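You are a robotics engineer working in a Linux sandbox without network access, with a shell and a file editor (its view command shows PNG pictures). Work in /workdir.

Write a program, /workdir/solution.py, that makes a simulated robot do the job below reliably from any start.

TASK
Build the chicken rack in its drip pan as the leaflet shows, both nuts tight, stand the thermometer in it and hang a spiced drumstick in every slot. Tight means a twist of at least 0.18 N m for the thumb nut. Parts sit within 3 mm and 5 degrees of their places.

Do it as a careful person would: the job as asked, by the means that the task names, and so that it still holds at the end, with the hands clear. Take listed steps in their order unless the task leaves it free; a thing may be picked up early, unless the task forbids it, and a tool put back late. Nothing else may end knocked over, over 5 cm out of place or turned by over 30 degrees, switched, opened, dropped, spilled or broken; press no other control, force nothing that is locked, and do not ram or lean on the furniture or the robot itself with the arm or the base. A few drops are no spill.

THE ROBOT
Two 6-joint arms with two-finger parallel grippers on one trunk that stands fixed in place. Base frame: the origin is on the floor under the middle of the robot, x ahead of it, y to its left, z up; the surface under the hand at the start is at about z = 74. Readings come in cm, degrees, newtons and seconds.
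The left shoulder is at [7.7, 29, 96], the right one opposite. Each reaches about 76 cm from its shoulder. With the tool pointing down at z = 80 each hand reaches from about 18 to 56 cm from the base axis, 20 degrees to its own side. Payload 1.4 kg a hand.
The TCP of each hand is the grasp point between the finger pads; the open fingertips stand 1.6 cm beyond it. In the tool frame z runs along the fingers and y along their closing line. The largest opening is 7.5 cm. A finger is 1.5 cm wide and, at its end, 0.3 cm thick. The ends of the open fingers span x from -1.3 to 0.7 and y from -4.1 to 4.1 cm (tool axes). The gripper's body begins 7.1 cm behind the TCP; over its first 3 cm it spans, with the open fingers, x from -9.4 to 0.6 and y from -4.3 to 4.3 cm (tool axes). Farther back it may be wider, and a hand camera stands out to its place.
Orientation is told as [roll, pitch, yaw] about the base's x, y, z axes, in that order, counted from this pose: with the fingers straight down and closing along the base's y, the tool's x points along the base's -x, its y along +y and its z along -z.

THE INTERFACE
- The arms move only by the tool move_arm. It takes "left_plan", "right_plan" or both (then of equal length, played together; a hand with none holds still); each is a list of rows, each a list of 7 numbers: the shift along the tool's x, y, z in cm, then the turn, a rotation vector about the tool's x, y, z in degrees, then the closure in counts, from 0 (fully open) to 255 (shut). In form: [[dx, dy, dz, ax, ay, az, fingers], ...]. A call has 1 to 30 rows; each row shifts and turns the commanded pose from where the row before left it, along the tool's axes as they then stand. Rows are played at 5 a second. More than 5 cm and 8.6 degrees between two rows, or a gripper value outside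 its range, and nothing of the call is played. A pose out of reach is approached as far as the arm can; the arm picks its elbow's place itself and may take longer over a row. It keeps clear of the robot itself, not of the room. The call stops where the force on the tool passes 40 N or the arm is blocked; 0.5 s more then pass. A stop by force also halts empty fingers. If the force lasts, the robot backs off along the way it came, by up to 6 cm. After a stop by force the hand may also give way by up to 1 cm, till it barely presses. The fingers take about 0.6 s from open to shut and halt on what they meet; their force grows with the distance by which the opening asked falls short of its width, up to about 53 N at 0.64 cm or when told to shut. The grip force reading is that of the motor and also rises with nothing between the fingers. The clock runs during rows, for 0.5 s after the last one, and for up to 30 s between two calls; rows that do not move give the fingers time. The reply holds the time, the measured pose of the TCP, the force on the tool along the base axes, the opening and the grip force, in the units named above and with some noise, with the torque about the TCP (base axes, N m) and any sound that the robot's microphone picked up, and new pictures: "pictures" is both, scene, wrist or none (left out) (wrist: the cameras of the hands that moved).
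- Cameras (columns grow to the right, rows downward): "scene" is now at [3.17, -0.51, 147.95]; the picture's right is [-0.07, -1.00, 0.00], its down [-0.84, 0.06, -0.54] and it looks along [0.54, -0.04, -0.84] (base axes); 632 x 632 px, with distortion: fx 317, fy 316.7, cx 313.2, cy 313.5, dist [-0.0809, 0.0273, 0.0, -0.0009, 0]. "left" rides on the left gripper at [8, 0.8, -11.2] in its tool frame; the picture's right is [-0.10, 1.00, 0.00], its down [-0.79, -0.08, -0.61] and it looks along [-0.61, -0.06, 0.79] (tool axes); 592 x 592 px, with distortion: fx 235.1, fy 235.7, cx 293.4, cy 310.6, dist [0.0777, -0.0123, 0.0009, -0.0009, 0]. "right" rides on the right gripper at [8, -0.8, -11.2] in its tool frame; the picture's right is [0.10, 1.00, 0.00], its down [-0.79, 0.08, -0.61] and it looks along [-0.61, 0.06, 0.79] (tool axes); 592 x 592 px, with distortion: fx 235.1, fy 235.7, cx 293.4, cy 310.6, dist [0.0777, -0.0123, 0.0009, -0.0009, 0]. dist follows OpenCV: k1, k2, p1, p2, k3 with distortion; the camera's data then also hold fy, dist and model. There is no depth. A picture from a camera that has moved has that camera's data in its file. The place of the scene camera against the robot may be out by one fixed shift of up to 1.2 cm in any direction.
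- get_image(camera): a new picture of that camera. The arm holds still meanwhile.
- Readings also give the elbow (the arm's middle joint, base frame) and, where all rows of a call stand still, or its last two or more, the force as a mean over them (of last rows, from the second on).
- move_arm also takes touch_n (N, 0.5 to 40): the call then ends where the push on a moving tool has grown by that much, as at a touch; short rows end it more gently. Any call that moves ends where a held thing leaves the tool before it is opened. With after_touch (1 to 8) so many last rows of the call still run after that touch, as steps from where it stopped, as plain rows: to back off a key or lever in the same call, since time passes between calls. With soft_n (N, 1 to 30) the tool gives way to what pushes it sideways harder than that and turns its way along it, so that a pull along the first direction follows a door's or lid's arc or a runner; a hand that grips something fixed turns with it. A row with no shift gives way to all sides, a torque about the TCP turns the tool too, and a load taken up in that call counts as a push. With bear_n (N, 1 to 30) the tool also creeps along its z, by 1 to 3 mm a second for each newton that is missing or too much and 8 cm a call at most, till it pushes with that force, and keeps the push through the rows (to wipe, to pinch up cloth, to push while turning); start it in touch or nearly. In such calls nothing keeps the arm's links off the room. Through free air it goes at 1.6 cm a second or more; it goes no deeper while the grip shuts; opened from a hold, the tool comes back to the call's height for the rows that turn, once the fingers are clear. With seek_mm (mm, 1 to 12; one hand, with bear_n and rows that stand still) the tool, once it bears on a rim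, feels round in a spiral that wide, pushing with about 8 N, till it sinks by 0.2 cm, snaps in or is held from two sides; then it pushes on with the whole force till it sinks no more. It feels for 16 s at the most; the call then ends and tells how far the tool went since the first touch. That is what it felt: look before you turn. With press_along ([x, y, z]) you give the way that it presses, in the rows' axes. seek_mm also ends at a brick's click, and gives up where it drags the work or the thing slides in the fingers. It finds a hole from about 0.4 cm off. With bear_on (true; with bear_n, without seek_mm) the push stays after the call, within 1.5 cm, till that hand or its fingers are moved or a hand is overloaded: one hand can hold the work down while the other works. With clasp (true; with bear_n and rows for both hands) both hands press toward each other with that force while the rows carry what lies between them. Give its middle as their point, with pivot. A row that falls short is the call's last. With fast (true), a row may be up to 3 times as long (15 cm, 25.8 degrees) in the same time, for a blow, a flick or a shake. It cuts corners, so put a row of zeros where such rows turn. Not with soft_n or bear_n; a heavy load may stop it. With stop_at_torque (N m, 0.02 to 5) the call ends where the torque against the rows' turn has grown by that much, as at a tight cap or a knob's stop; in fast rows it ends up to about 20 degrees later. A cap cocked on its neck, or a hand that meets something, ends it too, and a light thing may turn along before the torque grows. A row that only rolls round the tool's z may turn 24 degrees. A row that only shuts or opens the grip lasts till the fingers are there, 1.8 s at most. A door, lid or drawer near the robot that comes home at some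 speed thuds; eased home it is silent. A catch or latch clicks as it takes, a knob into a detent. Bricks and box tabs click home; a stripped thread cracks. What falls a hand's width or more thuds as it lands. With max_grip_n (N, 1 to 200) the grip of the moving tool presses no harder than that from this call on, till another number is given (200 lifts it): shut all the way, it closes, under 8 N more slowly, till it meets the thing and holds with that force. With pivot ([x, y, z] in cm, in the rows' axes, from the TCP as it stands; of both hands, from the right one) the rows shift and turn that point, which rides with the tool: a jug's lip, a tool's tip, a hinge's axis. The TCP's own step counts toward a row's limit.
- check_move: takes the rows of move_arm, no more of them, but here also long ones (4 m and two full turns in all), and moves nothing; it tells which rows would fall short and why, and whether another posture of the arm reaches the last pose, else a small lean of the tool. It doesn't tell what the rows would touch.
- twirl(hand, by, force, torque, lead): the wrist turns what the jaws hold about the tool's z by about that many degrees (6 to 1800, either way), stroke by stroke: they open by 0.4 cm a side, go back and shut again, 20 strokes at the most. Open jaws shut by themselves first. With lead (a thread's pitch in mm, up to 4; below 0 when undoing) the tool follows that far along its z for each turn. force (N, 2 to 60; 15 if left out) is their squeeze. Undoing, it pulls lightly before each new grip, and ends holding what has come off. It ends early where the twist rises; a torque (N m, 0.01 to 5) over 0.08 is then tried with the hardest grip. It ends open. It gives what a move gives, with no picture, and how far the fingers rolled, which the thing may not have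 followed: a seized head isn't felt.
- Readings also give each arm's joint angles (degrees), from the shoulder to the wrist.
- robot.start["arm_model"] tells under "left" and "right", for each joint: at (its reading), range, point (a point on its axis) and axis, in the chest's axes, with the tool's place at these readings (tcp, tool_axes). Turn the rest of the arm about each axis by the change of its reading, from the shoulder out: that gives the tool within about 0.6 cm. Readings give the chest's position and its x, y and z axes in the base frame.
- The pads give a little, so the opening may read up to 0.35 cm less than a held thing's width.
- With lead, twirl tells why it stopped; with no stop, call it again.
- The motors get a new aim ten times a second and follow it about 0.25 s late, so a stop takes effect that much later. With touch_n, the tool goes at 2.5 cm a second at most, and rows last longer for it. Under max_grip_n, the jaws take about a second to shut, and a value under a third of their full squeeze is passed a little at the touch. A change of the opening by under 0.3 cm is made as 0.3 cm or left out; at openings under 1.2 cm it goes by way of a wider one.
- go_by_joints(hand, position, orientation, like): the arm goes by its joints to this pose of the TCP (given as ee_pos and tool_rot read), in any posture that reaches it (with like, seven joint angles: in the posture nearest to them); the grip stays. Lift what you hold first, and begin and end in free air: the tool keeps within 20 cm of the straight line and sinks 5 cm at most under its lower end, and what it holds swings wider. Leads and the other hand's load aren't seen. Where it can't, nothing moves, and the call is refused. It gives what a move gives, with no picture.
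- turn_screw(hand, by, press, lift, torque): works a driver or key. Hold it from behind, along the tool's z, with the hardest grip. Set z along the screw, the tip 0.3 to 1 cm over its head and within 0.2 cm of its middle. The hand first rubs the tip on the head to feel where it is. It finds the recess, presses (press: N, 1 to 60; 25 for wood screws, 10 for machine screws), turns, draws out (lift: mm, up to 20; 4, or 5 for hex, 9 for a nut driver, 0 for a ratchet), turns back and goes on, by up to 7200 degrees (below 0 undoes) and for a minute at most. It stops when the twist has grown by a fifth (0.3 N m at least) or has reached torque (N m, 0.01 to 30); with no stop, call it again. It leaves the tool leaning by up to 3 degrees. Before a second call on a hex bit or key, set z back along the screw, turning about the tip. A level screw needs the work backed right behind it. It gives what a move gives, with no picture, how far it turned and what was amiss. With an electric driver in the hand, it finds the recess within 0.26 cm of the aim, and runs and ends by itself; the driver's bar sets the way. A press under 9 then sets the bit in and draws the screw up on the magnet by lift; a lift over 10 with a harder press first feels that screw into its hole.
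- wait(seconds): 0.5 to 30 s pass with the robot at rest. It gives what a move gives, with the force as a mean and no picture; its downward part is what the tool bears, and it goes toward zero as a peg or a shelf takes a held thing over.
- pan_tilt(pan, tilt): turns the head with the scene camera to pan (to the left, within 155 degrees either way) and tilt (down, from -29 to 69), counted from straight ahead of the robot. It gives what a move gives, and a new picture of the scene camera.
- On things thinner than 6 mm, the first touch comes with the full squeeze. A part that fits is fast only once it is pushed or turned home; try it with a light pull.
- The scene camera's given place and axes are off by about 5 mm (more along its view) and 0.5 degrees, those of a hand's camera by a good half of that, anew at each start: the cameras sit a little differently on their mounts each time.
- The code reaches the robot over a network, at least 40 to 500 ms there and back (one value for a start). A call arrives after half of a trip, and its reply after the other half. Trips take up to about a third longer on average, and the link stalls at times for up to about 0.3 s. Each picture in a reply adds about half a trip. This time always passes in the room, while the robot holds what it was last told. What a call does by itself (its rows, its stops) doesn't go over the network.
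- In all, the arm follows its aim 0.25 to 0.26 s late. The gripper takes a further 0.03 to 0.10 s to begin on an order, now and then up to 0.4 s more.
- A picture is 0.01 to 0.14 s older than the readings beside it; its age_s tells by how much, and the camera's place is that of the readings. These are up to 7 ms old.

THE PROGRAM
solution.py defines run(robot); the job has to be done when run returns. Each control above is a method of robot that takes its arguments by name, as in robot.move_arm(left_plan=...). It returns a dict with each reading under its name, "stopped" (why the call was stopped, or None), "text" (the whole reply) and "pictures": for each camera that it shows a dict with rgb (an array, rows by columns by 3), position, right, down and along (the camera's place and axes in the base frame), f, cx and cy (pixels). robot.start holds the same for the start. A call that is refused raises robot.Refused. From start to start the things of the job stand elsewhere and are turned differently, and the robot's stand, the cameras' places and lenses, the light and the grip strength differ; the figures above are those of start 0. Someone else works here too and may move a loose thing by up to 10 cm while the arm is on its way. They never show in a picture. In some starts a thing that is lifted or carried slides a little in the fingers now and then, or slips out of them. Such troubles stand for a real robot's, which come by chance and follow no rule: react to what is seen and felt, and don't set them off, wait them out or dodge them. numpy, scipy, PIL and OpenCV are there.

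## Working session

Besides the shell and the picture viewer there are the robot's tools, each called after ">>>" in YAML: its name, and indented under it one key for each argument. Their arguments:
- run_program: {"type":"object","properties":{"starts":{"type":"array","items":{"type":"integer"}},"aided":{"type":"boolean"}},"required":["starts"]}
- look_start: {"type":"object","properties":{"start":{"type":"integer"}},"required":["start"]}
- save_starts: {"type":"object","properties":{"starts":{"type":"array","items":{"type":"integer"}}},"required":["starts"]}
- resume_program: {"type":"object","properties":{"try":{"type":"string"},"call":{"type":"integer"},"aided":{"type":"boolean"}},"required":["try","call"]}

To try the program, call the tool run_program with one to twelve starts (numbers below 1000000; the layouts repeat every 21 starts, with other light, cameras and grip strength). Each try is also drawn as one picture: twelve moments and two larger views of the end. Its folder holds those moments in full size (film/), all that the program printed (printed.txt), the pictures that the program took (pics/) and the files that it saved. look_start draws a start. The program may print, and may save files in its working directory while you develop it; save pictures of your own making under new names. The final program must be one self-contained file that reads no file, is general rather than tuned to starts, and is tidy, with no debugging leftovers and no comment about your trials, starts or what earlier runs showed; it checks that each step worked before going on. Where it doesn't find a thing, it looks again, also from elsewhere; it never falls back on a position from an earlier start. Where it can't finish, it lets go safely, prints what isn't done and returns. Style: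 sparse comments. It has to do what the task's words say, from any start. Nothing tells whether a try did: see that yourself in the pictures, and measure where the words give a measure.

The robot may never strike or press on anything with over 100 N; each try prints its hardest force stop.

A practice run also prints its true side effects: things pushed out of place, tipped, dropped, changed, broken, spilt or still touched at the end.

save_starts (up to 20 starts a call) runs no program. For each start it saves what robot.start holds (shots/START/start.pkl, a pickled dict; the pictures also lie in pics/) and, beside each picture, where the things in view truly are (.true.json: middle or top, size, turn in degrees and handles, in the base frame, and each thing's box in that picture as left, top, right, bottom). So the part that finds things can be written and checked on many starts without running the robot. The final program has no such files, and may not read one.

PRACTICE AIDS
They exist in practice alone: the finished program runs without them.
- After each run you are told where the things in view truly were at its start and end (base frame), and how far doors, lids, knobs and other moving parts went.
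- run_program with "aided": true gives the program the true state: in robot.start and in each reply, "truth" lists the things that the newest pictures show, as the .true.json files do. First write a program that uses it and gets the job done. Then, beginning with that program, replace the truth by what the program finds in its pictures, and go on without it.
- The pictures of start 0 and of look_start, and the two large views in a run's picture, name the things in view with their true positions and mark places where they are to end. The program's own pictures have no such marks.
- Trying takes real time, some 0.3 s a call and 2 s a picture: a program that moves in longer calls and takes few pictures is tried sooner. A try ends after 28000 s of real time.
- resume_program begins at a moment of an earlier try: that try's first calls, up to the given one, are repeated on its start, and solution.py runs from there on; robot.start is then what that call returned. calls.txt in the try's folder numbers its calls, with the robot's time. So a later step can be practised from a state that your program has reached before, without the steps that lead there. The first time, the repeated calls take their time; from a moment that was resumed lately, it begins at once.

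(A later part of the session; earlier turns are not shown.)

```bash
cd /workdir; cat src/k_carry.py src/j_look.py
```

```text
# ---------------------------------------------------------------- taking and putting down

LIFT = 3.5
STALK = {'drumstick': SHANK, 'thermometer': -3}
SQUEEZE = {'drumstick': 18, 'thermometer': 30, 'nut': 30, 'pan': 40}
Hop = collections.namedtuple('Hop', 'cost thing arm grip take give way')


def cheapest(hops):
    return min(hops, key=lambda hop: hop.cost, default=None)


def from_above(T):
    return [shifted(T, LIFT * Z), T]


class Carrier(Observer):
    hop = home = None

    def options(self, thing, way, slack, keys=None):
        grips = GRIPS[thing.kind]
        return {(arm, i): reach for arm in self.arms.values() for i, reach in reaches(
            arm, thing, way, slack, {i: g for i, g in enumerate(grips) if keys is None or (arm, i) in keys}).items()}

    def pickups(self, thing):
        """The ways to take a thing; the stalk of a far one may be met askew, as the closing fingers turn it."""
        T = self.world.pose(thing)
        found = self.options(thing, from_above(T), 1.6) or self.options(thing, from_above(T), 0.9)
        if thing.kind in STALK and len(found) < 8:
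            point = STALK[thing.kind] * Z
            keys = {(arm, i) for arm in self.arms.values() for i, grip in enumerate(GRIPS[thing.kind])
                    if norm(apply(grip.pose, PAD) - point) < 0.5}
            for skew in (15, -15, 30, -30, 45, -45):
                turned = pose(apply(T, point), Rz(skew) @ T[:3, :3]) @ pose(-point)
                for key, reach in self.options(thing, from_above(turned), 1.6 + abs(skew) / 15, keys).items():
                    reach = reach._replace(cost=reach.cost + abs(skew) / 25, spin=inv(T) @ turned @ reach.spin)
                    found[key] = min(reach, found.get(key, reach), key=lambda r: r.cost)
        return found

    @staticmethod
    def hops(thing, starts, ends, way):
        grips = GRIPS[thing.kind]
        return [Hop(take.cost + ends[arm, i].cost + grips[i].cost, thing, arm, grips[i], take, ends[arm, i], way)
                for (arm, i), take in starts.items() if (arm, i) in ends]

    def detour(self, thing, starts, ends):
        """A hop to a free place; if possible, one from which the next hop reaches the end."""
        T = self.world.pose(thing)
        rests = KINDS[thing.kind][2]
        rests = [rests[0], max(rests, key=lambda rest: rest[2, :3] @ T[2, :3])]
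        found, good = [], 0
        for place in itertools.islice(resting_places(self.world, thing, rests), 150 * bool(starts)):
            way = from_above(place)
            onward = cheapest(self.hops(thing, self.options(thing, way, 1.6, ends), ends, way))
            hop = (onward or not found) and cheapest(self.hops(thing, starts, self.options(thing, way, 1.0, starts), way))
            if hop:
                cost = max(hop.cost, onward.cost) + 0.5 * onward.cost if onward else 99
                found.append(hop._replace(cost=cost + 1 + norm(gap(T, place)[:3]) / 40))
                good += bool(onward)
            if good == 8:
                break
        return found

    def make_way(self, thing):
        """Hops that set the block aside for a while, if it is the block that keeps the hand from a thing."""
        block = self.world.one('block')
        if thing is block or not block.known:
            return []
        block.known = False
        hindered = bool(self.pickups(thing))
        block.known = True
        if not hindered:
            return []
        if self.home is None:
            self.home = self.world.pose(block)
        starts, T = self.pickups(block), self.world.pose(thing)
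        return [hop._replace(cost=hop.cost - min(norm(gap(T, hop.way[-1])[:3]), 32) / 3)
                for hop in self.detour(block, starts, starts)]

    def put_back(self):
        self.bring('block', lambda: from_above(self.home))
        self.set_down()
        if norm(gap(self.home, self.world.pose(self.world.one('block'))) / np.repeat([2, 15], 3)) > 1:
            raise Trouble('the block is not back in its place')
        self.home = None

    def plan(self, things, way):
        """The best first hop toward the end of the way, for any one of the things."""
        ends = self.options(things[0], way, 1.0)
        if not ends:
            raise Trouble('the place of the %s is out of reach' % things[0].kind)
        starts = {t: self.pickups(t) for t in things}
        hops = [hop for t in things for hop in self.hops(t, starts[t], ends, way)]
        for t in sorted(things, key=lambda t: -len(starts[t])):
            if not hops or cheapest(hops).cost > 9:
                hops += self.detour(t, starts[t], ends)
        hops = hops or self.make_way(things[0])
        if not hops:
            raise Trouble('there is no grip on the %s' % things[0].kind)
        return cheapest(hops)

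    def replan(self, way):
        """The hop along that way with the grip as it is now, if there is one."""
        hop = self.hop
        give = reaches(hop.arm, hop.thing, way, 1.0, {0: hop.grip._replace(pose=inv(hop.thing.local))}).get(0)
        if give:
            self.world.respin(hop.thing, inv(give.spin))
            self.hop = hop._replace(give=give, way=way)
        return give

    def aim(self, T):
        return T @ inv(self.hop.thing.local)

    def miss(self, T, tip=(0, 0, 0)):
        return gap(T, self.world.pose(self.hop.thing), tip)

    def take(self, hop):
        world, arm, thing = self.world, hop.arm, hop.thing

        def target(back):
            return shifted(world.pose(thing) @ hop.take.spin @ hop.grip.pose, back * hop.take.away)

        self.park(self.arms[arm.other])
        arm.jaws(hop.take.opening)
        arm.travel(arm.solve(target(BACK)))
        self.confirm([arm.hand], thing)
        arm.glide(target(2.2))
        self.confirm([arm.hand], thing)
        arm.settle(target(2.2), PAD, (0.25, 0.25, 0.4, 2, 2, 2))
        arm.glide(target(0))
        self.confirm([arm.hand], thing)
        arm.settle(target(0), PAD, (0.12, 0.12, 0.12, 1, 1, 1))
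        if norm(gap(target(0), arm.tool, PAD)[:3]) > 0.7:
            raise Trouble('the hand does not get to the %s' % thing.kind)
        arm.jaws(0, SQUEEZE.get(thing.kind, 200))
        if not -0.55 < arm.width - hop.grip.width < 0.3 + (thing.kind == 'drumstick'):
            thing.lost = True
            arm.jaws(hop.take.opening)
            raise Trouble('the fingers missed the %s' % thing.kind)
        skew = min(angle(hop.take.spin[:3, 2], Z), 50) / 8 * (thing.kind in STALK)
        world.hand_over(thing, arm.hand)
        world.respin(thing, hop.take.spin @ inv(hop.give.spin))
        world.loosen(thing, np.array([0.04, 0.15, 0.04, 1, 0.5, 1]) * (1 + skew), arm.tool[:3, :3], apply(arm.tool, PAD))
        middle = apply(hop.give.spin @ hop.grip.pose, PAD)
        world.assume(thing, lambda T: apply(T, middle)[1:2], [0.04])
        arm.expect(MASS[thing.kind])
        self.hop = hop

    def let_go(self, parent=None):
        hop, arm = self.hop, self.hop.arm
        arm.press(0 * Z)
        self.world.hand_over(hop.thing, parent)
        self.hop = None
        arm.jaws(max(hop.give.opening, arm.width + 0.9))
        arm.shift(BACK * hop.give.away)

    def set_down(self):
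        world, arm, thing, (above, place) = self.world, self.hop.arm, self.hop.thing, self.hop.way
        arm.travel(arm.solve(self.aim(above)))
        self.look([arm.hand], thing)
        arm.glide(self.aim(shifted(place, 0.4 * Z)))
        arm.dip(self.miss(place)[2] + 0.15, thing.local[:3, 3])
        self.let_go()
        world.put(thing, shifted(place, gap(place, thing.local)[:3] * [1, 1, 0]), lying(0.3, 3))
        self.confirm([arm.hand], thing)

    def discard(self):
        """Sets down what is in the hand at any free place."""
        thing = self.hop.thing
        here = self.world.pose(thing)
        for rests in (KINDS[thing.kind][2][:1], KINDS[thing.kind][2]):
            places = list(itertools.islice(resting_places(self.world, thing, rests), 150))
            if any(self.replan(from_above(T)) for T in sorted(places, key=lambda T: norm(gap(here, T)[:3]))):
                return self.set_down()
        raise Trouble('there is no place for the %s' % thing.kind)

    def candidates(self, kind, goal):
        """The loose things for a place: one that is in it already, else those on its side of the pan, else all."""
        world = self.world
        loose = [t for t in world.all(kind) if not t.done]
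        if not any(t.known for t in loose):
            self.seek(loose[0])
        loose, across = [t for t in loose if t.known], inv(world.pose(self.pan))[1]
        return ([t for t in loose if norm(gap(world.pose(t), goal)[:3]) < 3]
                or [t for t in loose if (across @ goal)[3] * np.sign(across @ world.pose(t))[3] > 2] or loose)

    def bring(self, kind, way):
        """Brings a loose thing of that kind to the start of a way, changing the grip on the table where needed."""
        for _ in range(5):
            if self.hop and not (self.hop.thing.kind == kind and self.replan(way())):
                self.discard()
            if not self.hop:
                stations = way()
                hop = self.plan(self.candidates(kind, stations[-1]), stations)
                self.take(hop)
                hop.arm.shift((LIFT if norm(self.miss(stations[-1])[:3]) > 3 else 1.5) * Z)
                taken = hop.thing.local
                self.confirm([hop.arm.hand], hop.thing)
                if norm(gap(taken, hop.thing.local) / np.repeat([1, 12], 3)) > 0.6 and not self.replan(hop.way):
                    continue
                if hop.way is not stations:
                    self.set_down()
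                    continue
            arm = self.hop.arm
            if norm(self.miss(way()[-2])[:3]) > 2.5:
                arm.travel(arm.solve(self.aim(way()[0])))
            return arm
        raise Trouble('no grip on the %s leads to its place' % kind)

    def withdraw(self, arm):
        """Takes the hand out of a tight spot."""
        if arm.load:
            way = self.hop.way
            distances = [norm(self.miss(T)[:3]) for T in way]
            if min(distances) < 3:
                for T in way[:max(1, np.argmin(distances))][::-1]:
                    arm.glide(self.aim(T), push=0 * Z)
        elif arm.clearance([arm.q])[0] < 1.5:
            if arm.closure == 255:
                arm.jaws(arm.width + 1.2)
            goals = np.array([shifted(arm.tool, 3 * unit(share * Z - (1 - share) * arm.tool[:3, 2])) for share in (0, 0.5, 1)])
            Q = arm.solve(goals)
            arm.glide(goals[np.argmax(arm.clearance(Q) + np.minimum(spare(Q).min(1), 0))], push=0 * Z)

    def recover(self, dropped, afresh):
        """After trouble: frees the hands, and finds what has fallen or been moved."""
        world = self.world
        if self.hop:
            arm, thing, width = self.hop.arm, self.hop.thing, self.hop.grip.width
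            with contextlib.suppress(Dropped):
                arm.play([], 2)
            empty = arm.width < min(width - 0.6, 0.25) or width < 0.6 and (dropped or thing.lost)
            if empty or arm.closure < 255 or thing is self.pan:
                placed = thing is not self.pan and norm(gap(world.pose(self.pan), world.pose(thing))[:2] / (16, 8)) < 1
                world.hand_over(thing, self.pan if placed else None)
                thing.lost, self.hop = True, None
        for arm in self.arms.values():
            arm.mishaps.append(arm.q)
            with contextlib.suppress(Trouble):
                self.withdraw(arm)
        if self.hop and self.hop.thing.lost:
            thing, thing.lost = self.hop.thing, False
            afresh |= world.follow([self.picture(self.hop.arm.hand)], [thing], [0.5, 1, 1.5, 2] * 6).get(thing, 1) < SEEN + 0.1
        for thing in world.things:
            if thing.lost:
                self.seek(thing)
        if self.hop and afresh:
            self.discard()


# ---------------------------------------------------------------- looking

PARK = np.array([-50, -10, 100, 70, 90, 0.0])
LIKELY = {'table': 0.1, 'block': 0.25, 'nut': 0.4, 'thermometer': 0.5}
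APART = {'board': 20, 'nut': 2.5, 'drumstick': 3}


class Observer:
    def __init__(self, robot):
        self.robot = robot
        self.world = World(robot.start)
        self.arms = {h: Arm(robot, self.world, h) for h in HANDS}
        self.pan = self.world.one('pan')
        self.views = collections.deque(maxlen=5)

    def picture(self, camera):
        self.views.append(self.world.view(camera, self.robot.get_image(camera=camera)['pictures'][camera]))
        return self.views[-1]

    def look(self, cameras, *things):
        return self.world.follow([self.picture(camera) for camera in cameras], things)

    def confirm(self, cameras, *things):
        for _ in range(2):
            seen = self.look(cameras, *things)
            missing = [t for t in things if seen.get(t, 1) < SEEN]
            if not missing:
                return
        for t in missing:
            t.lost = True
        raise Trouble('the %s is not where it was' % missing[0].kind)

    def park(self, arm):
        if norm((arm.q - PARK) * LEVER) > 5:
            arm.travel(PARK)

    def free_arm(self, point):
        return min(self.arms.values(), key=lambda arm: norm(point - shoulder(arm.hand)) + 99 * bool(arm.load))

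    def face(self, arm, points, near, far, lowest=35, unlike=None):
        """Brings a hand's camera to where it sees the points, if possible not along a given direction."""
        world, rng, n = self.world, self.world.rng, 6000
        points = np.reshape(points, (-1, 3))
        A = Rz(rng.uniform(0, 360, n)) @ Ry(rng.uniform(90 + lowest, 175, n)) @ Rz(rng.uniform(0, 360, n))
        distance, aside = rng.uniform(near, far, n), rng.uniform(-25, 25, n)
        eyes = points.mean(0) - distance[:, None] * A[:, :, 2]
        T = np.tile(np.eye(4), (n, 1, 1))
        T[:, :3, :3] = A @ Rx(aside) @ Ry(rng.uniform(5, 25, n))
        T[:, :3, 3] = eyes - T[:, :3, :3] @ world.mount[arm.hand][:3, 3]
        Q = arm.solve(T)
        cost = 2 * distance / near + strain(Q) + np.linalg.norm((Q - arm.q) * LEVER, axis=1) / 60 + abs(aside) / 80
        if unlike is not None:
            cost += 2.5 * (A[:, :, 2] @ unit(unlike)) ** 2
        best = [i for i in np.argsort(cost) if spare(Q[i]).min() > 2][:400]
        options = []
        for i in np.array(best)[arm.clearance(Q[best], load=arm.load, apart=4.5) > 2.5][:90] if best else ():
            there = copy.copy(world)
            there.q = {**world.q, arm.hand: Q[i] - world.joint_error(arm.hand, Q[i])}
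            lost = there.hidden(arm.hand, eyes[i], points + 2.2 * unit(eyes[i] - points))
            lost |= there.behind_robot(arm.hand, eyes[i], points)
            seen = apply(inv(T[i] @ world.mount[arm.hand]), points)
            options.append((cost[i] + 8 * (lost | (abs(seen[:, :2]).max(1) > 1.05 * seen[:, 2])).mean(), i))
        if options:
            arm.travel(Q[min(options)[1]])
        elif far < 60:
            self.face(arm, points, near + 5, far + 20, min(lowest, 20), unlike)
        else:
            raise Trouble('there is no place to look from')

    def accept(self, things, found, least):
        """Gives the best poses that were found to things of one kind that are still missing."""
        world, kind = self.world, things[0].kind
        for score, T in found:
            missing = [t for t in things if not t.known]
            apart = [norm(T[:3, 3] - world.pose(t)[:3, 3]) for t in world.all(kind) if t.known]
            if missing and score > least and min(apart, default=99) > APART.get(kind, 4):
                flat = min(angle(T[2, :3], rest[2, :3]) for rest in KINDS[kind][2]) < 0.1
                T = T @ pose(R=Rz(180 * (kind == 'pan' and T[0, 0] < 0)))
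                world.put(missing[0], T, lying(1.0, 4) if flat else np.repeat([0.7, 5], 3))

    def scan(self, views, kind, centre=(55, 0), radius=65):
        things = self.world.all(kind)
        self.accept(things, find(self.world, views, things[0], centre, radius, count=6 + len(things)), LIKELY.get(kind, 0.45))

    def survey(self):
        world, left, right = self.world, *self.arms.values()
        for arm in self.arms.values():
            arm.travel(np.r_[min(arm.q[0], 25), PARK[1:]])
            self.park(arm)
        for t in world.things:
            t.known = False
        view = world.view('scene', self.robot.pan_tilt(pan=-4, tilt=60)['pictures']['scene'])
        for kind in ('leaflet', 'board', 'drumstick', 'pan'):
            self.scan([view], kind, radius=40)
        if not self.pan.known:
            raise Trouble('the pan is not in sight')
        self.scan([view], 'table', self.pan.local[:3, 3] + 14 * X, 13)
        for kind in ('rail', 'brace', 'upright'):
            self.scan([view], kind)
        world.see(view, search=False)
        for x, y in ((20, 42), (25, 30), (18, 0)):
            self.face(left, self.on_top(x, y), 28, 40, 50)
            self.look(['left'])
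        self.park(left)
        self.views.append(view)
        for x, y in ((15, -5), (10, -38), (28, -42), (42, -35)):
            self.face(right, self.on_top(x, y), 28, 45, 40)
            self.look(['right'])
        for kind in ('block', 'thermometer', 'nut'):
            self.scan(self.views, kind)
        world.see(self.views[-1], search=False)

    def on_top(self, x, y):
        """A point over the table, counted from the middle of its near edge."""
        return self.world.one('table').local[:3, 3] + [x - TABLE_HALF[0], y, 2]

    def inspect(self, thing):
        """Looks at a thing closely from two sides; tells whether it is there."""
        world, along = self.world, None
        for _ in range(2):
            middle = apply(world.pose(thing), thing.shape.middle)
            arm = self.free_arm(middle)
            self.face(arm, middle, 18 + 0.5 * thing.shape.extent, 40, 40, along)
            along = middle - world.camera(arm.hand)[0][:3, 3]
            if self.look([arm.hand], *[self.pan] * (thing.parent is self.pan), thing).get(thing, 0) < SEEN + 0.1:
                return False
        return True

    def overlook(self, centre, height):
        """Pictures of a part of the table from several sides, with the hand kept above a given height."""
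        arm, along = self.free_arm(centre), None
        if not self.arms[arm.other].load:
            self.park(self.arms[arm.other])
        if arm.tool[2, 3] < TABLE + height + 5:
            self.park(arm)
        try:
            arm.floor = TABLE + height - 1
            for _ in range(3):
                self.face(arm, centre + np.r_[9 * circle(7), 3 * circle(3)], 26, 42, 45, along)
                self.look([arm.hand])
                along = centre - self.world.camera(arm.hand)[0][:3, 3]
            self.park(arm)
        finally:
            arm.floor = 0
        self.look(['scene'])
        return list(self.views)[-4:]

    def seek(self, thing):
        """Looks for a thing about where it was last, and then all over the table."""
        world = self.world
        if thing.known and thing.parent is self.pan:
            world.unsettle(thing, 0.15)
            if self.inspect(thing):
                thing.lost = False
                return
        last = world.pose(thing)[:3, 3] * [1, 1, 0] + (TABLE + 2) * Z if thing.known else self.on_top(20, -40)
        everywhere = sorted((self.on_top(x, y) for x in (12, 36) for y in (-38, -13, 13, 38)), key=lambda p: norm(p - last))
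        places = [(last, 15)] * thing.known + [(p, 21) for p in everywhere]
        for arm in self.arms.values():
            if not arm.load:
                self.park(arm)
        thing.known = thing.lost = thing.done = False
        for centre, radius in places:
            views = self.overlook(centre, thing.shape.high[2])
            for guess in find(world, views, thing, centre, radius, True)[:3]:
                self.accept([thing], [guess], 0.22 if centre is last else 0.3)
                if thing.known and self.inspect(thing):
                    return
                thing.known = False
        raise Trouble('the %s cannot be found' % thing.kind)
```

```bash
cd /workdir; cat src/h_motion.py src/i_grasp.py
```

```text
# ---------------------------------------------------------------- moving

# By how many degrees a joint trails its aim: friction, its growth with the load, sag, a bias, and ripples of friction and bias.
DRAG = np.r_[0.38, 0.44, 0.42, 0.57, 0.65, 0.74, 0, 0.14, 0.14, 0.08, 0.19, 0, 0, -0.02, -0.03, -0.01, -0.09, 0, np.zeros(18)]
DRAG_SD = np.outer([0.08, 0.02, 0.015, 0.08, 0.07, 0.09], [0.8, 1, 1.3, 1.2, 1, 1.2]).ravel()
STRETCHED = 46  # with a straighter elbow the arm follows its aim unsteadily
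RUN_UP = 0.7
STIFFNESS = np.radians([80, 80, 80, 10, 10, 10])
LEVER = np.radians([45, 45, 35, 24, 18, 10])
MARGIN = 3.0
SWAY = 1.0


class Trouble(Exception):
    """A step did not work and has to be tried afresh."""


class Dropped(Trouble):
    """The fingers no longer press on what they held."""


def eased(n):
    return 0.5 - 0.5 * np.cos(np.linspace(0, math.pi, n + 1)[1:])


class Arm:
    """Moves one arm between true poses, allowing for its errors and for the friction of its soft joints."""

    def __init__(self, robot, world, hand):
        self.robot, self.world, self.hand = robot, world, hand
        self.other = HANDS[hand == 'left']
        self.closure = self.floor = 0
        self.drag, self.drag_doubt = np.r_[DRAG, 0], np.diag(np.r_[DRAG_SD, 0] ** 2)
        self.mishaps = []
        self.reply = robot.start

    @property
    def q(self):
        return self.world.joints(self.hand)

    @property
    def aim(self):
        return self.world.aim[self.hand]

    @property
    def tool(self):
        return self.world.pose(self.hand)

    @property
    def load(self):
        return self.world.held(self.hand)

    @property
    def width(self):
        return self.world.width[self.hand]

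    @property
    def force(self):
        return np.array(self.reply[self.hand + '_force'])

    def solve(self, T):
        return inverse(self.hand, inv(self.world.base(self.hand)) @ T)

    def balls(self, hand, postures, own):
        T, points, axes = chain(hand, np.asarray(postures))
        centres = np.concatenate([arm_balls(hand, points, axes),
                                  own[:, :3] @ T[:, :3, :3].transpose(0, 2, 1) + T[:, None, :3, 3]], 1)
        return apply(self.world.base(hand), centres.reshape(-1, 3)), np.tile(np.r_[ARM_RADII, own[:, 3]], len(T))

    def clearance(self, postures, width=None, skip=(), load=None, apart=1.5, enough=MARGIN + 1):
        """The least room about the arm and its load at each posture."""
        own = gripper_shape(round(self.width if width is None else width, 1)).balls
        if load:
            own = np.r_[own, np.c_[apply(load.local, load.shape.balls[:, :3]), load.shape.balls[:, 3]]]
        P, r = self.balls(self.hand, postures, own)
        room = STAND.distance(P, r + enough + 1)
        room = np.minimum(np.maximum(room - 1, np.minimum(room, r + 0.55)), P[:, 2] - self.floor)
        room.reshape(len(postures), -1)[:, :3] = ARM_RADII[:3] + enough
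        for t in self.world.things:
            if t.known and t not in skip and t.parent != self.hand:
                room = t.shape.distance(apply(inv(self.world.pose(t)), P), room)
        if apart:
            Q, s = self.balls(self.other, [self.world.joints(self.other)], gripper_shape(OPEN).balls[::2])
            room = np.minimum(room, (cdist(P, Q) - s - apart).min(1))
        return (room - r).reshape(len(postures), -1).min(1)

    def wariness(self, postures):
        """A cost for postures near those in which something went wrong."""
        return sum(2 * np.exp(-np.linalg.norm((postures - q) * LEVER, axis=-1) / 9) for q in self.mishaps)

    def route(self, goal):
        """Postures that lead to the goal by straight moves of the joints, clear of everything."""
        ends, rng = np.array([self.q, goal]), self.world.rng
        room, ups, care = self.clearance(ends, load=self.load), forward(self.hand, ends)[:, 2, :3], 1.0

        def free(a, b):
            Q = np.linspace(a, b, 2 + int(norm((b - a) * LEVER) / 1.5))
            if self.load and cdist(forward(self.hand, Q)[:, 2, :3], ups).sum(1).max() > norm(ups[0] - ups[1]) + SWAY / care:
                return False
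            away = np.linalg.norm((Q[:, None] - ends) * LEVER, axis=2)
            need = (np.minimum(0.7 * room, room - 0.1) + 0.12 * care * away).min(1)
            return (self.clearance(Q, load=self.load) >= np.minimum(need, MARGIN * care)).all()

        def nearest(tree, q):
            return min(tree, key=lambda branch: norm((branch[-1] - q) * LEVER))

        if free(*ends):
            return [goal]
        trees = [[[ends[0]]], [[goal]]]
        for i in range(3000):
            mine, other, care = trees[i % 2], trees[1 - i % 2], max(0.25, 1 - i / 1500)
            aim = ends[0] + rng.random() * (goal - ends[0]) + rng.normal([0, -15, -5, 0, 0, 0], 8 + i % 121 / 4)
            if i % 6 < 2:
                aim = inverse(self.hand, shifted(forward(self.hand, mine[rng.integers(len(mine))][-1]), rng.normal([-6, 0, 3], 4)))
            branch = nearest(mine, aim)
            step = np.clip(aim, *LIMITS.T) - branch[-1]
            q = branch[-1] + step * min(1, rng.choice([5, 12, 30]) / (norm(step * LEVER) + 1e-6))
            if free(branch[-1], q):
                mine.append(branch + [q])
                rest = nearest(other, q)
                if free(q, rest[-1]):
                    path, short = (mine[-1] + rest[::-1])[::-1 if i % 2 else 1], []
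                    while len(path) > 1:
                        path = path[next(k for k in range(len(path) - 1, 0, -1) if k == 1 or free(path[0], path[k])):]
                        short.append(path[0])
                    return short
        raise Trouble('no free way for the %s arm' % self.hand)

    def call(self, control, **arguments):
        """Tells whether the arm fell short of its command."""
        try:
            self.reply = getattr(self.robot, control)(**arguments)
        except self.robot.Refused as refusal:
            raise Trouble(str(refusal)) from None
        self.world.read(self.reply)
        stopped, short = self.reply['stopped'], 'out of reach' in self.reply['text']
        if stopped or short:
            self.world.adrift = set(HANDS)
            self.world.aim.update({h: tool_pose(self.reply, h) for h in (HANDS if stopped else [self.hand])})
        if stopped:
            raise (Dropped if 'left the tool' in stopped else Trouble)(stopped)
        return short

    def rebase(self):
        """After a stop the commanded pose is not known, so it is set anew to the pose as read."""
        position, orientation, joints = (self.reply[self.hand + key] for key in ('_ee_pos', '_tool_rot', '_joint angles'))
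        aim = tool_pose(self.reply, self.hand)
        with contextlib.suppress(Trouble):
            if not self.call('go_by_joints', hand=self.hand, position=position, orientation=orientation, like=joints):
                self.world.aim[self.hand] = aim
                self.world.adrift.discard(self.hand)

    def play(self, aims, rest=0, **options):
        """Commands these poses in rows that are rounded as the robot rounds them, so that no error builds up."""
        if self.hand in self.world.adrift and aims:
            self.rebase()
        rows, before = [], self.aim
        for T in aims:
            step = gap(before, T)
            for left in range(1 + int(max(norm(step[:3]) / 4.9, norm(step[3:]) / 8.5) / (3 if options.get('fast') else 1)), 0, -1):
                rows.append(np.round(twist_of(inv(before) @ T) / left, 2))
                before = before @ twist(rows[-1])
        rows += [np.zeros(6)] * rest
        for k in range(0, len(rows), 30):
            plan = [[*map(float, row), self.closure] for row in rows[k:k + 30]]
            if self.call('move_arm', **{self.hand + '_plan': plan}, **options):
                if norm(gap(self.aim, before) / np.repeat([1, 5], 3)) > 2.5:
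                    raise Trouble('the %s arm fell short' % self.hand)
                break
            self.world.aim[self.hand] = functools.reduce(np.matmul, map(twist, rows[k:k + 30]), self.aim)

    def lead(self, q, side):
        """How the lead of the aim over each joint, as it slides to that side, depends on the drag."""
        burden = self.world.burden(self.hand, q) / STIFFNESS
        own = weight_torque(self.hand, q) / STIFFNESS
        terms = side, side * abs(own + self.drag[-1] * burden), own, np.ones(6), side, np.ones(6)
        return np.c_[np.hstack([np.diag(term) for term in terms]), -burden]

    def expect(self, mass):
        self.drag_doubt[-1] = self.drag_doubt[:, -1] = 0
        self.drag[-1], self.drag_doubt[-1, -1] = mass, (0.4 * mass) ** 2

    def learn(self, moved, run):
        """Updates the drag after a free move; run is how far each joint went since it last turned round."""
        keep = np.r_[np.ones(24), np.tile(np.exp(-abs(moved) / 25 - abs(moved).max() / 80 - 0.1 * (run != 0)), 2), 1]
        self.drag *= keep
        P = self.drag_doubt * np.outer(keep, keep) + np.diag((1 - keep ** 2) * np.r_[DRAG_SD, 0] ** 2)
        slid = (abs(run) > 0.9 * RUN_UP) & (self.q[2] > 36)
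        H = self.lead(self.world.q[self.hand], np.sign(run))[slid]
        trail = (inverse(self.hand, self.aim) - inverse(self.hand, self.world.told[self.hand]))[slid]
        K = P @ H.T @ np.linalg.inv(H @ P @ H.T + 0.15 ** 2 * np.eye(len(H)))
        self.drag += K @ np.clip(trail - H @ self.drag, -0.9, 0.9)
        self.drag_doubt = P - K @ H @ P

    def follow(self, path, rest=1, push=None, point=(0, 0, 0), **options):
        """Leads the joints through true postures, one for each row; a push, even of nought, means that it may touch."""
        world, hand = self.world, self.hand
        start, before, slack = world.q[hand], self.q, world.side[hand]
        frame = world.told[hand] @ inv(forward(hand, start))
        side, run, aims = np.zeros(6), np.zeros(6), []
        for true, force in zip(path, np.zeros((len(path), 3)) + (0 if push is None else push)):
            step, before = true - before, true
            run = np.where(run * step < 0, 0, run) + step
            side, slack = np.clip(side + step / 0.08, -1, 1), np.clip(slack + step / 0.05, -1, 1)
            q = true - world.joint_error(hand, true, slack)
            aim = q + self.lead(q, side) @ self.drag + force_torque(hand, q, force, point) / STIFFNESS
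            aims.append(frame @ forward(hand, np.clip(aim, LIMITS[:, 0] - 2.5, LIMITS[:, 1] + 2.5)))
        self.play(aims, rest, **options)
        self.learn(world.q[hand] - start, run * (push is None and hand not in world.adrift))

    def travel(self, goal):
        start = self.q
        for q in self.route(goal):
            rows = max(abs(q - start).max() / 4.5, norm((q - start) * LEVER) / 2.8)
            stops = np.linspace(start, q, 2 + int(rows / 22))
            for a, b in zip(stops, stops[1:]):
                self.follow([a + t * (b - a) for t in eased(3 + int(rows / (len(stops) - 1)))], 0)
            start = q

    def glide(self, goal, pace=0.7, push=None, point=(0, 0, 0)):
        """A slow straight move of the tool."""
        A, B = self.tool @ pose(point), goal @ pose(point)
        way = gap(A, B)
        steps = eased(3 + int(max(norm(way[:3]), norm(way[3:]) / 6) / pace))
        path = self.solve(np.array([between(A, B, t) @ inv(pose(point)) for t in steps]))
        if spare(path).min() < -5 and norm(gap(self.world.base(self.hand) @ forward(self.hand, np.clip(path[-1], *LIMITS.T)), goal)[:3]) > 1.2:
            raise Trouble('that is beyond the reach of the %s arm' % self.hand)
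        self.follow(path, 1, push, point)

    def shift(self, way):
        """Moves the tool straight, as far along the way as the arm reaches."""
        goals = np.array([shifted(self.tool, t * way) for t in np.linspace(1, 0.2, 9)])
        self.glide(goals[np.argmax(np.minimum(spare(self.solve(goals)).min(1), -3))])

    def rates(self, point):
        return jacobian(self.hand, self.q, apply(forward(self.hand, self.q), point))

    def settle(self, goal, point, within, along=Z, tries=5):
        """Corrects by as few joints as will do, until a point of the tool lies on the given line through its goal."""
        scale = np.eye(6)
        scale[:2, 2] = -along[:2] / along[2]
        scale /= np.array(within)[:, None] * (1 + 1.5 * ramp(self.q[2], STRETCHED + 4, STRETCHED - 4))
        first = abs(scale @ gap(self.tool, goal, point)).max()
        for k in range(tries):
            miss, J = scale @ gap(self.tool, goal, point), scale @ self.rates(point)
            if abs(miss).max() < 1 + 0.1 * k:
                break
            steps = [np.linalg.solve(J.T @ J + np.diag(reluctance), J.T @ miss)
                     for reluctance in itertools.product((0.1, 1e9), repeat=6)]
            scatter = 0.1 * np.linalg.norm(J, axis=0) * [1, 1.6, 2, 1.2, 1, 1] + 0.15
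            self.nudge(min(steps, key=lambda s: norm(np.r_[miss - J @ s, scatter[abs(s) > 1e-3], 0.2 * s])))
        return first

    def nudge(self, step):
        """A joint sticks in a short step, so it takes a run-up from the side from which it came last."""
        goal = self.q + step * min(1, 4 / (abs(step).max() + 1e-9))
        short = (abs(step) > 1e-3) & (abs(step) < RUN_UP)
        start = np.where(short, goal - np.copysign(RUN_UP + 0.5 * abs(step), self.world.side[self.hand]), self.q)
        self.follow([start] * (2 if short.any() else 0) + [start + t * (goal - start) for t in eased(3)])

    def dip(self, depth, point):
        """Lowers a point of the tool by the shoulder alone, so that no other joint slips."""
        step = -depth / self.rates(point)[2, 1] * np.eye(6)[1]
        self.follow([self.q + t * step for t in eased(4)], 1, 0 * Z)

    def stir(self, goal, point, size, force, swing=0):
        """Bears down lightly on a point of the tool and leads it round a growing spiral, turning to and fro."""
        give = 0.573 * (self.rates(point)[2] ** 2 / STIFFNESS).sum()
        t = np.linspace(0.1, 1, 27)
        u = t[:, None] * (Rz(1080 * t + self.world.rng.uniform(0, 360)) @ X)
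        u = np.r_[u, [0.3 * u[-1], 0 * Z]]
        push = force * np.cross(Z, u) * np.sign(size) - min(1.3 + 0.3 / give, 6) * Z
        turns = Rz(swing * np.sin(np.linspace(0, 2 * math.pi, len(u))))
        path = [pose(apply(goal, point) + v * size, R @ goal[:3, :3]) @ inv(pose(point)) for v, R in zip(u, turns)]
        self.follow(self.solve(np.array(path)), 1, push, point)

    def press(self, force, point=PAD):
        """Holds the posture and gives that force; with none, nothing springs when the fingers open."""
        self.follow([self.q], 0, force, point)

    def jaws(self, width, force=200):
        self.closure = int(np.clip(round(255 * (1 - width / OPEN)), 0, 255))
        self.play([], 1, max_grip_n=force)


# ---------------------------------------------------------------- choosing grips

BACK = 4.5
Grip = collections.namedtuple('Grip', 'pose width cost')
Reach = collections.namedtuple('Reach', 'cost spin away opening')


def fan(point, closing, width, depths, cost, step=8):
    """Grips on one point from all sides; a depth says how far beyond the TCP that point lies."""
    first = -X if closing[2] else -Z
    for a in range(0, 360, step):
        z = turn(a * closing) @ first
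        for y in (closing, -closing) if point[0] or point[1] else (closing,):
            for k, depth in enumerate(depths):
                yield Grip(pose(np.array(point) - depth * z, np.c_[np.cross(y, z), y, z]), width, cost + 0.4 * k)


GRIPS = {kind: [grip for line in lines for grip in fan(*line)] for kind, lines in {
    'pan': [((15.75, 0, 1.5), X, 0.3, [1.1], 0)] + [((x, 7.75, 1.5), Y, 0.3, [1.1], 1) for x in (-9, 0, 9)],
    'upright': [((0, 0, 14.6), Y, 4.0, [0.5], 0.5), ((0, 0, 14.6), X, 2.2, [0.5], 0.5), ((0, 0, 11.5), Y, 2.2, [0.5], 0),
                ((0, 0, 11.5), X, 1.0, [0.5], 0), ((0, 0, 6), Y, 2.2, [0.7], 0)],
    'brace': [((x, 0, 0.1), Y, 1.2, [1.1, 1.3], x / 3) for x in (0, 3, 6, 9)],
    'rail': [((x, 0, 1.2), Y, 0.8, [0.9, 1.2], x / 2 - 1.5) for x in (3, 5.5, 8)] + [((0, 0, 1.4), Y, 2.0, [0.8, 1.1], 1)],
    'nut': [((0, 0, 1.2), Y, 2.85, [0.8, 1.1], 0, 4)],
    'thermometer': [((0, 0, 3.55), Y, 3.6, [0.8], 0), ((1.1, 0, 3.55), Z, 1.2, [1.1], 2)]
    + [((0, 0, z), Y, 0.34, [1.0], 2 - z / 3) for z in (1.5, -1, -3)],
    'drumstick': [((0, 0, KNOB), Y, 2.25, [0.8], 0), ((0, 0, SHANK), Y, 1.25, [0.9], 2)],
    'block': [((0, 0, 4), closing, 5.0, [0.7], 0) for closing in (X, Y, -X, -Y)],
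}.items()}


def spins(kind, T):
    """The turns that make no difference to a thing."""
    if kind == 'block':
        return [pose()]
    if kind in ROUND:
        level = heading(T[2, :2])
        return [pose(R=Rz(level + a)) for a in range(0, 360, 12)]
    return [pose(R=Rz(a) @ Rx(b)) for a in (0, 180) for b in ((0, 90, 180, 270) if kind == 'brace' else (0,))]


def strain(q):
    """A cost for postures near the joints' ends, where nothing is left for corrections."""
    tight = np.maximum(1 - spare(q) / [10, 10, 20, 10, 25, 15], 0)
    return 3 * (tight ** 2).sum(-1) + ramp(q[..., 2], STRETCHED + 4, STRETCHED - 6)


def reaches(arm, thing, way, slack, grips):
    """For each of the grips with which the arm can lead the thing along a way and let go, how best to do it."""
    if not grips:
        return {}
    T, carried = way[-1], np.array(way[:-1]) @ inv(way[-1])
    names, grips, turns = list(grips), list(grips.values()), np.array(spins(thing.kind, T))
    which = np.array(list(itertools.product(range(len(grips)), range(len(turns)))))
    tools = T @ turns[which[:, 1]] @ np.array([g.pose for g in grips])[which[:, 0]]
    keep = np.flatnonzero(tools[:, 2, 2] < 0.2)
    keep = np.repeat(keep[spare(arm.solve(tools[keep])).min(1) > 0], 3)
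    which, tools = which[keep], tools[keep]
    back, across = -tools[:, :3, 2], tools[:, :3, 1]
    share = np.resize([0.5, 0, 1], len(keep))[:, None]
    away = unit((1 - share) * back + share * unit(Z - across[:, 2:] * across + 0.1 * back))
    stations = np.repeat(tools[:, None], 3 + len(carried), 1)
    stations[:, :3, :3, 3] += away[:, None] * [[0], [BACK / 2], [BACK]]
    stations[:, 3:] = carried @ stations[:, 3:]
    Q = arm.solve(stations)
    widths, best = np.array([g.width for g in grips])[which[:, 0]], {}
    for width in np.unique(widths):
        rows = np.flatnonzero((widths == width) & (spare(Q).min((1, 2)) > 0))
        balls, room = gripper_shape(round(width + slack, 1)).balls, np.full(len(rows), 2.5)
        for k in range(Q.shape[1]):
            if len(rows):
                free = arm.clearance(Q[rows, k], width + slack, [thing], apart=0, enough=2.5) - 0.6 * (k == 2)
                if k < 3:
                    M = inv(T) @ stations[rows, k]
                    P = balls[:, :3] @ M[:, :3, :3].transpose(0, 2, 1) + M[:, None, :3, 3]
                    own = thing.shape.distance(P.reshape(-1, 3), np.tile(balls[:, 3] + 1, len(rows)))
                    own = (own.reshape(len(rows), -1) - balls[:, 3]).min(1)
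                    free = np.minimum(free, np.maximum(own, 5 * own - 2.2))
                room = np.minimum(room, free)
                rows, room = rows[room > 0.5], room[room > 0.5]
        costs = strain(Q[rows]).max(1, initial=0) + 0.8 / room + 4 * across[rows, 2] ** 2 + 0.5 * (1 - back[rows, 2])
        for row, cost in zip(rows, costs + arm.wariness(Q[rows, 0])):
            i, k = which[row]
            if names[i] not in best or cost < best[names[i]].cost - 0.02:
                best[names[i]] = Reach(cost, turns[k], away[row], width + slack)
    return best


def sweep(arm, nut, centre, grip, elbow=0):
    """The widest range of headings, high to low, through which the arm can turn a nut with that grip."""
    headings = np.arange(0, 360, 4)
    Q = arm.solve(np.array([pose(centre, R) for R in Rz(headings)]) @ grip)
    free, clear = (spare(Q) > [3, 3, 7, 3, 12, 5]).all(1) & (Q[:, 2] > elbow), np.ones(len(Q), bool)
    if free.any():
        clear[free] = arm.clearance(Q[free], 4.2, [nut], apart=0, enough=1) > 0.45
    free &= clear & np.roll(clear, 1) & np.roll(clear, -1)
    steps, i = max((np.roll(free, -i).argmin() - 1, i) for i in range(len(free)))
    return headings[i] + 4 * steps, headings[i]


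def room_for(world, thing, T):
    """The least room between a thing in that pose and what else stands on the ground."""
    P, r = apply(T, thing.shape.balls[:, :3]), thing.shape.balls[:, 3]
    below = ('table', 'board') if (P[:, 2] - r).min() > TABLE + 0.6 else ('table',)
    others = [t for t in world.things if t.known and thing not in (t, t.parent) and t.kind not in below]
    return min((t.shape.distance(apply(inv(world.pose(t)), P), r + 5) - r).min() for t in others)


def resting_places(world, thing, rests):
    """Free places on the table, or for food on a board, in random order."""
    rng, balls = world.rng, thing.shape.balls
    for k in range(9000):
        T = pose((rng.uniform(23, 58), rng.uniform(-55, 50), TABLE), Rz(rng.uniform(0, 360))) @ rests[k % len(rests)]
        P = apply(T, balls[:, :3])
        feet = (P[P[:, 2] - balls[:, 3] < TABLE + 0.4, None] + 1.3 * circle(6)).reshape(-1, 3)
        height = BOARD if thing.kind == 'drumstick' and k < 7000 else 0
        if on_table(world, np.r_[P, feet], 3).all() and (ground(world, feet) == TABLE + height).all():
            if room_for(world, thing, shifted(T, height * Z)) > 2.2:
                yield shifted(T, height * Z)
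```

```bash
cd /workdir; awk '$1>=730' runs/033_start6/dbg.txt | cut -c1-220 | head -60; ls runs/033_start6 runs/033_start6/film; cat v/show.py
```

```text
 731 see r inn 0.12  d3 | pa 0.82 moved 0.01/0.0 | dr 0.95 moved 0.01/0.1 [ 0.1  -0.24  0.05]
 732   in [-0.15  0.    1.06 -0.15 -0.01  0.04] [ 0.8  0.4 -0.4]
 737 see r inn 0.12  d2975 | pa 0.84 moved 0.01/0.0 | dr 0.97 moved 0.14/0.6 [ 0.04 -0.17  0.06]
 737   hung [-0.1  -0.    0.01  0.35  0.48 -0.  ] [-0.    0.02  0.  ]
 737 STEP drumstick 6 1603.7 1300.4
 737 PLAN drumstick 3s left w 2.25 3.9 at [45. 23. 77.] q [-3. 46. 98. 38. 74. 88.] to [51.  4. 91.] q [ 18.  34. 118. -49.  51.  -7.] cost 1.0 1.2 2.2
 742 see l inn 0.05 pa6 d9998 | dr 1.00 moved 0.00/0.0 [-0.08 -0.04  0.12]
 744 see l inn 0.12  d9999 | dr 1.00 moved 0.01/0.1 [-0.08 -0.05  0.13]
 747 see l inn 0.12  d9988 | dr 1.00 moved 0.00/0.1 [-0.08 -0.06  0.13]
 749 jaws (0, 18) 2.2 15.2
 751 see l inn 0.05 pa9 d9999 | dr 0.94 moved 2.27/24.0 [-0.03 -0.06  0.13]
 754 see l inn 0.05 bl8 d3 | pa 0.88 moved 0.01/0.0 | dr 0.77 moved 3.01/30.8 [ 0.2  -0.22 -0.23]
 758 see rl inn 0.17 0.12 bl9 d995 | pa 0.88 moved 0.01/0.1 | dr 0.87 moved 0.40/1.0 [-0.02  0.02 -0.  ]
 761 see lr inn 0.08 0.09 bl8 d9599 | pa 0.89 moved 0.03/0.0 | dr 0.98 moved 0.05/0.2 [ 0.02 -0.05  0.06]
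 763   in [0.04 0.63 1.07 0.8  0.13 0.81] [-4.1  3.  -1.4]
 765   in [-0.11  0.53  1.02  0.89  0.34  0.88] [-3.2  4.6 -0.7]
 767   in [-0.01  0.37  1.11  0.69  0.39  0.53] [-4.5  3.2 -0.5]
 773 see lr inn 0.12 0.10 bl9 d9699 | pa 0.87 moved 0.01/0.0 | dr 0.98 moved 0.15/0.9 [ 0.11 -0.13  0.03]
 773   hung [-0.06  0.41 -0.    0.11  0.94  0.  ] [-0.    0.48  0.  ]
 776 see lr inn 0.05 0.07 bl8 d96 | pa 0.86 moved 0.02/0.0 | dr 0.95 moved 0.15/0.6 [ 0.03 -0.05  0.12]
 776   hung [-0.17  0.52  0.09 -0.24  0.5   0.  ] [-0.    0.48  0.  ]
 777 TROUBLE the drumstick does not hang right ['hang_drumstick2518']
 777 STEP drumstick 6 1693.2 1683.2
 777 TROUBLE there is no grip on the drumstick ['hang_drumstick2483', 'bring2073', 'plan1978']
 777 STEP drumstick 6 1693.2 1683.2
 777 TROUBLE there is no grip on the drumstick ['hang_drumstick2483', 'bring2073', 'plan1978']
 777 STEP drumstick 6 1693.2 1683.2
 777 TROUBLE there is no grip on the drumstick ['hang_drumstick2483', 'bring2073', 'plan1978']
 777 STEP drumstick 6 1693.2 1683.2
 777 TROUBLE there is no grip on the drumstick ['hang_drumstick2483', 'bring2073', 'plan1978']
 777 STEP drumstick 6 1693.2 1683.2
 777 TROUBLE there is no grip on the drumstick ['hang_drumstick2483', 'bring2073', 'plan1978']
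 781 END ['drumstick 6', 'drumstick 7', 'drumstick 8', 'drumstick 9', 'drumstick 10'] sim 1722.2 wall 2607.586371421814
runs/033_start6:
calls.txt
ck148.pkl
ck198.pkl
ck24.pkl
ck332.pkl
ck54.pkl
ck552.pkl
ck592.pkl
ck617.pkl
ck642.pkl
ck667.pkl
ck691.pkl
ck737.pkl
ck777.pkl
ck87.pkl
dbg.txt
film
film.png
log.pkl
pics
printed.txt
solution.py

runs/033_start6/film:
00_0s.png
01_56s.png
02_112s.png
03_231s.png
04_365s.png
05_550s.png
06_730s.png
07_862s.png
08_956s.png
09_1188s.png
10_1466s.png
11_1722s.png
# show.py run size call[:kind[:half]] ... : overlays of the logged world on logged pictures
exec(open('/workdir/v/lib.py').read())
def world_at(r):
    w=World(pickle.load(open('/workdir/shots/0/start.pkl','rb'))); (cam,p),=r['pictures'].items()
    things,w.x,rd=r['world'][:3]; w.q,w.side,w.width,w.head=rd
    for t,(k,par,loc) in zip(w.things,things): t.known,t.local,t.parent=k,loc,w.things[par] if isinstance(par,int) else par
    v=View(cam,p); v.readings=rd
    if len(r['world'])>3: w.mount=r['world'][3]
    return w,v
if __name__=='__main__':
    want=[a.split(':') for a in sys.argv[3:]]; size=int(sys.argv[2]); R={}; ims=[]
    for n,kw,r in load_log(sys.argv[1],lambda n:str(n) in [a[0] for a in want]):
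        for p in (r.get('pictures') or {}).values(): R[p['n']]=r
    for a in want:
        w,v=world_at(R[int(a[0])]); box=None
        if len(a)>1 and a[1]:
            k=a[1].split(','); t=(w.held('left') or w.held('right')) if k[0]=='h' else k[0] if k[0] in HANDS else w.all(k[0].rstrip('0123456789'))[int(k[0][-1]) if k[0][-1].isdigit() else 0]
            box=(*v.project(apply(inv(w.camera(v.camera)[0])@w.pose(t),[float(x) for x in k[1:]] or (0,0,0))),int(a[2]) if len(a)>2 else 100)
        ims.append(overlay(w,v,size,box,w.things if len(a)>3 else ()))
    sheet(ims,max(1,min(len(ims),1500//size)))
```

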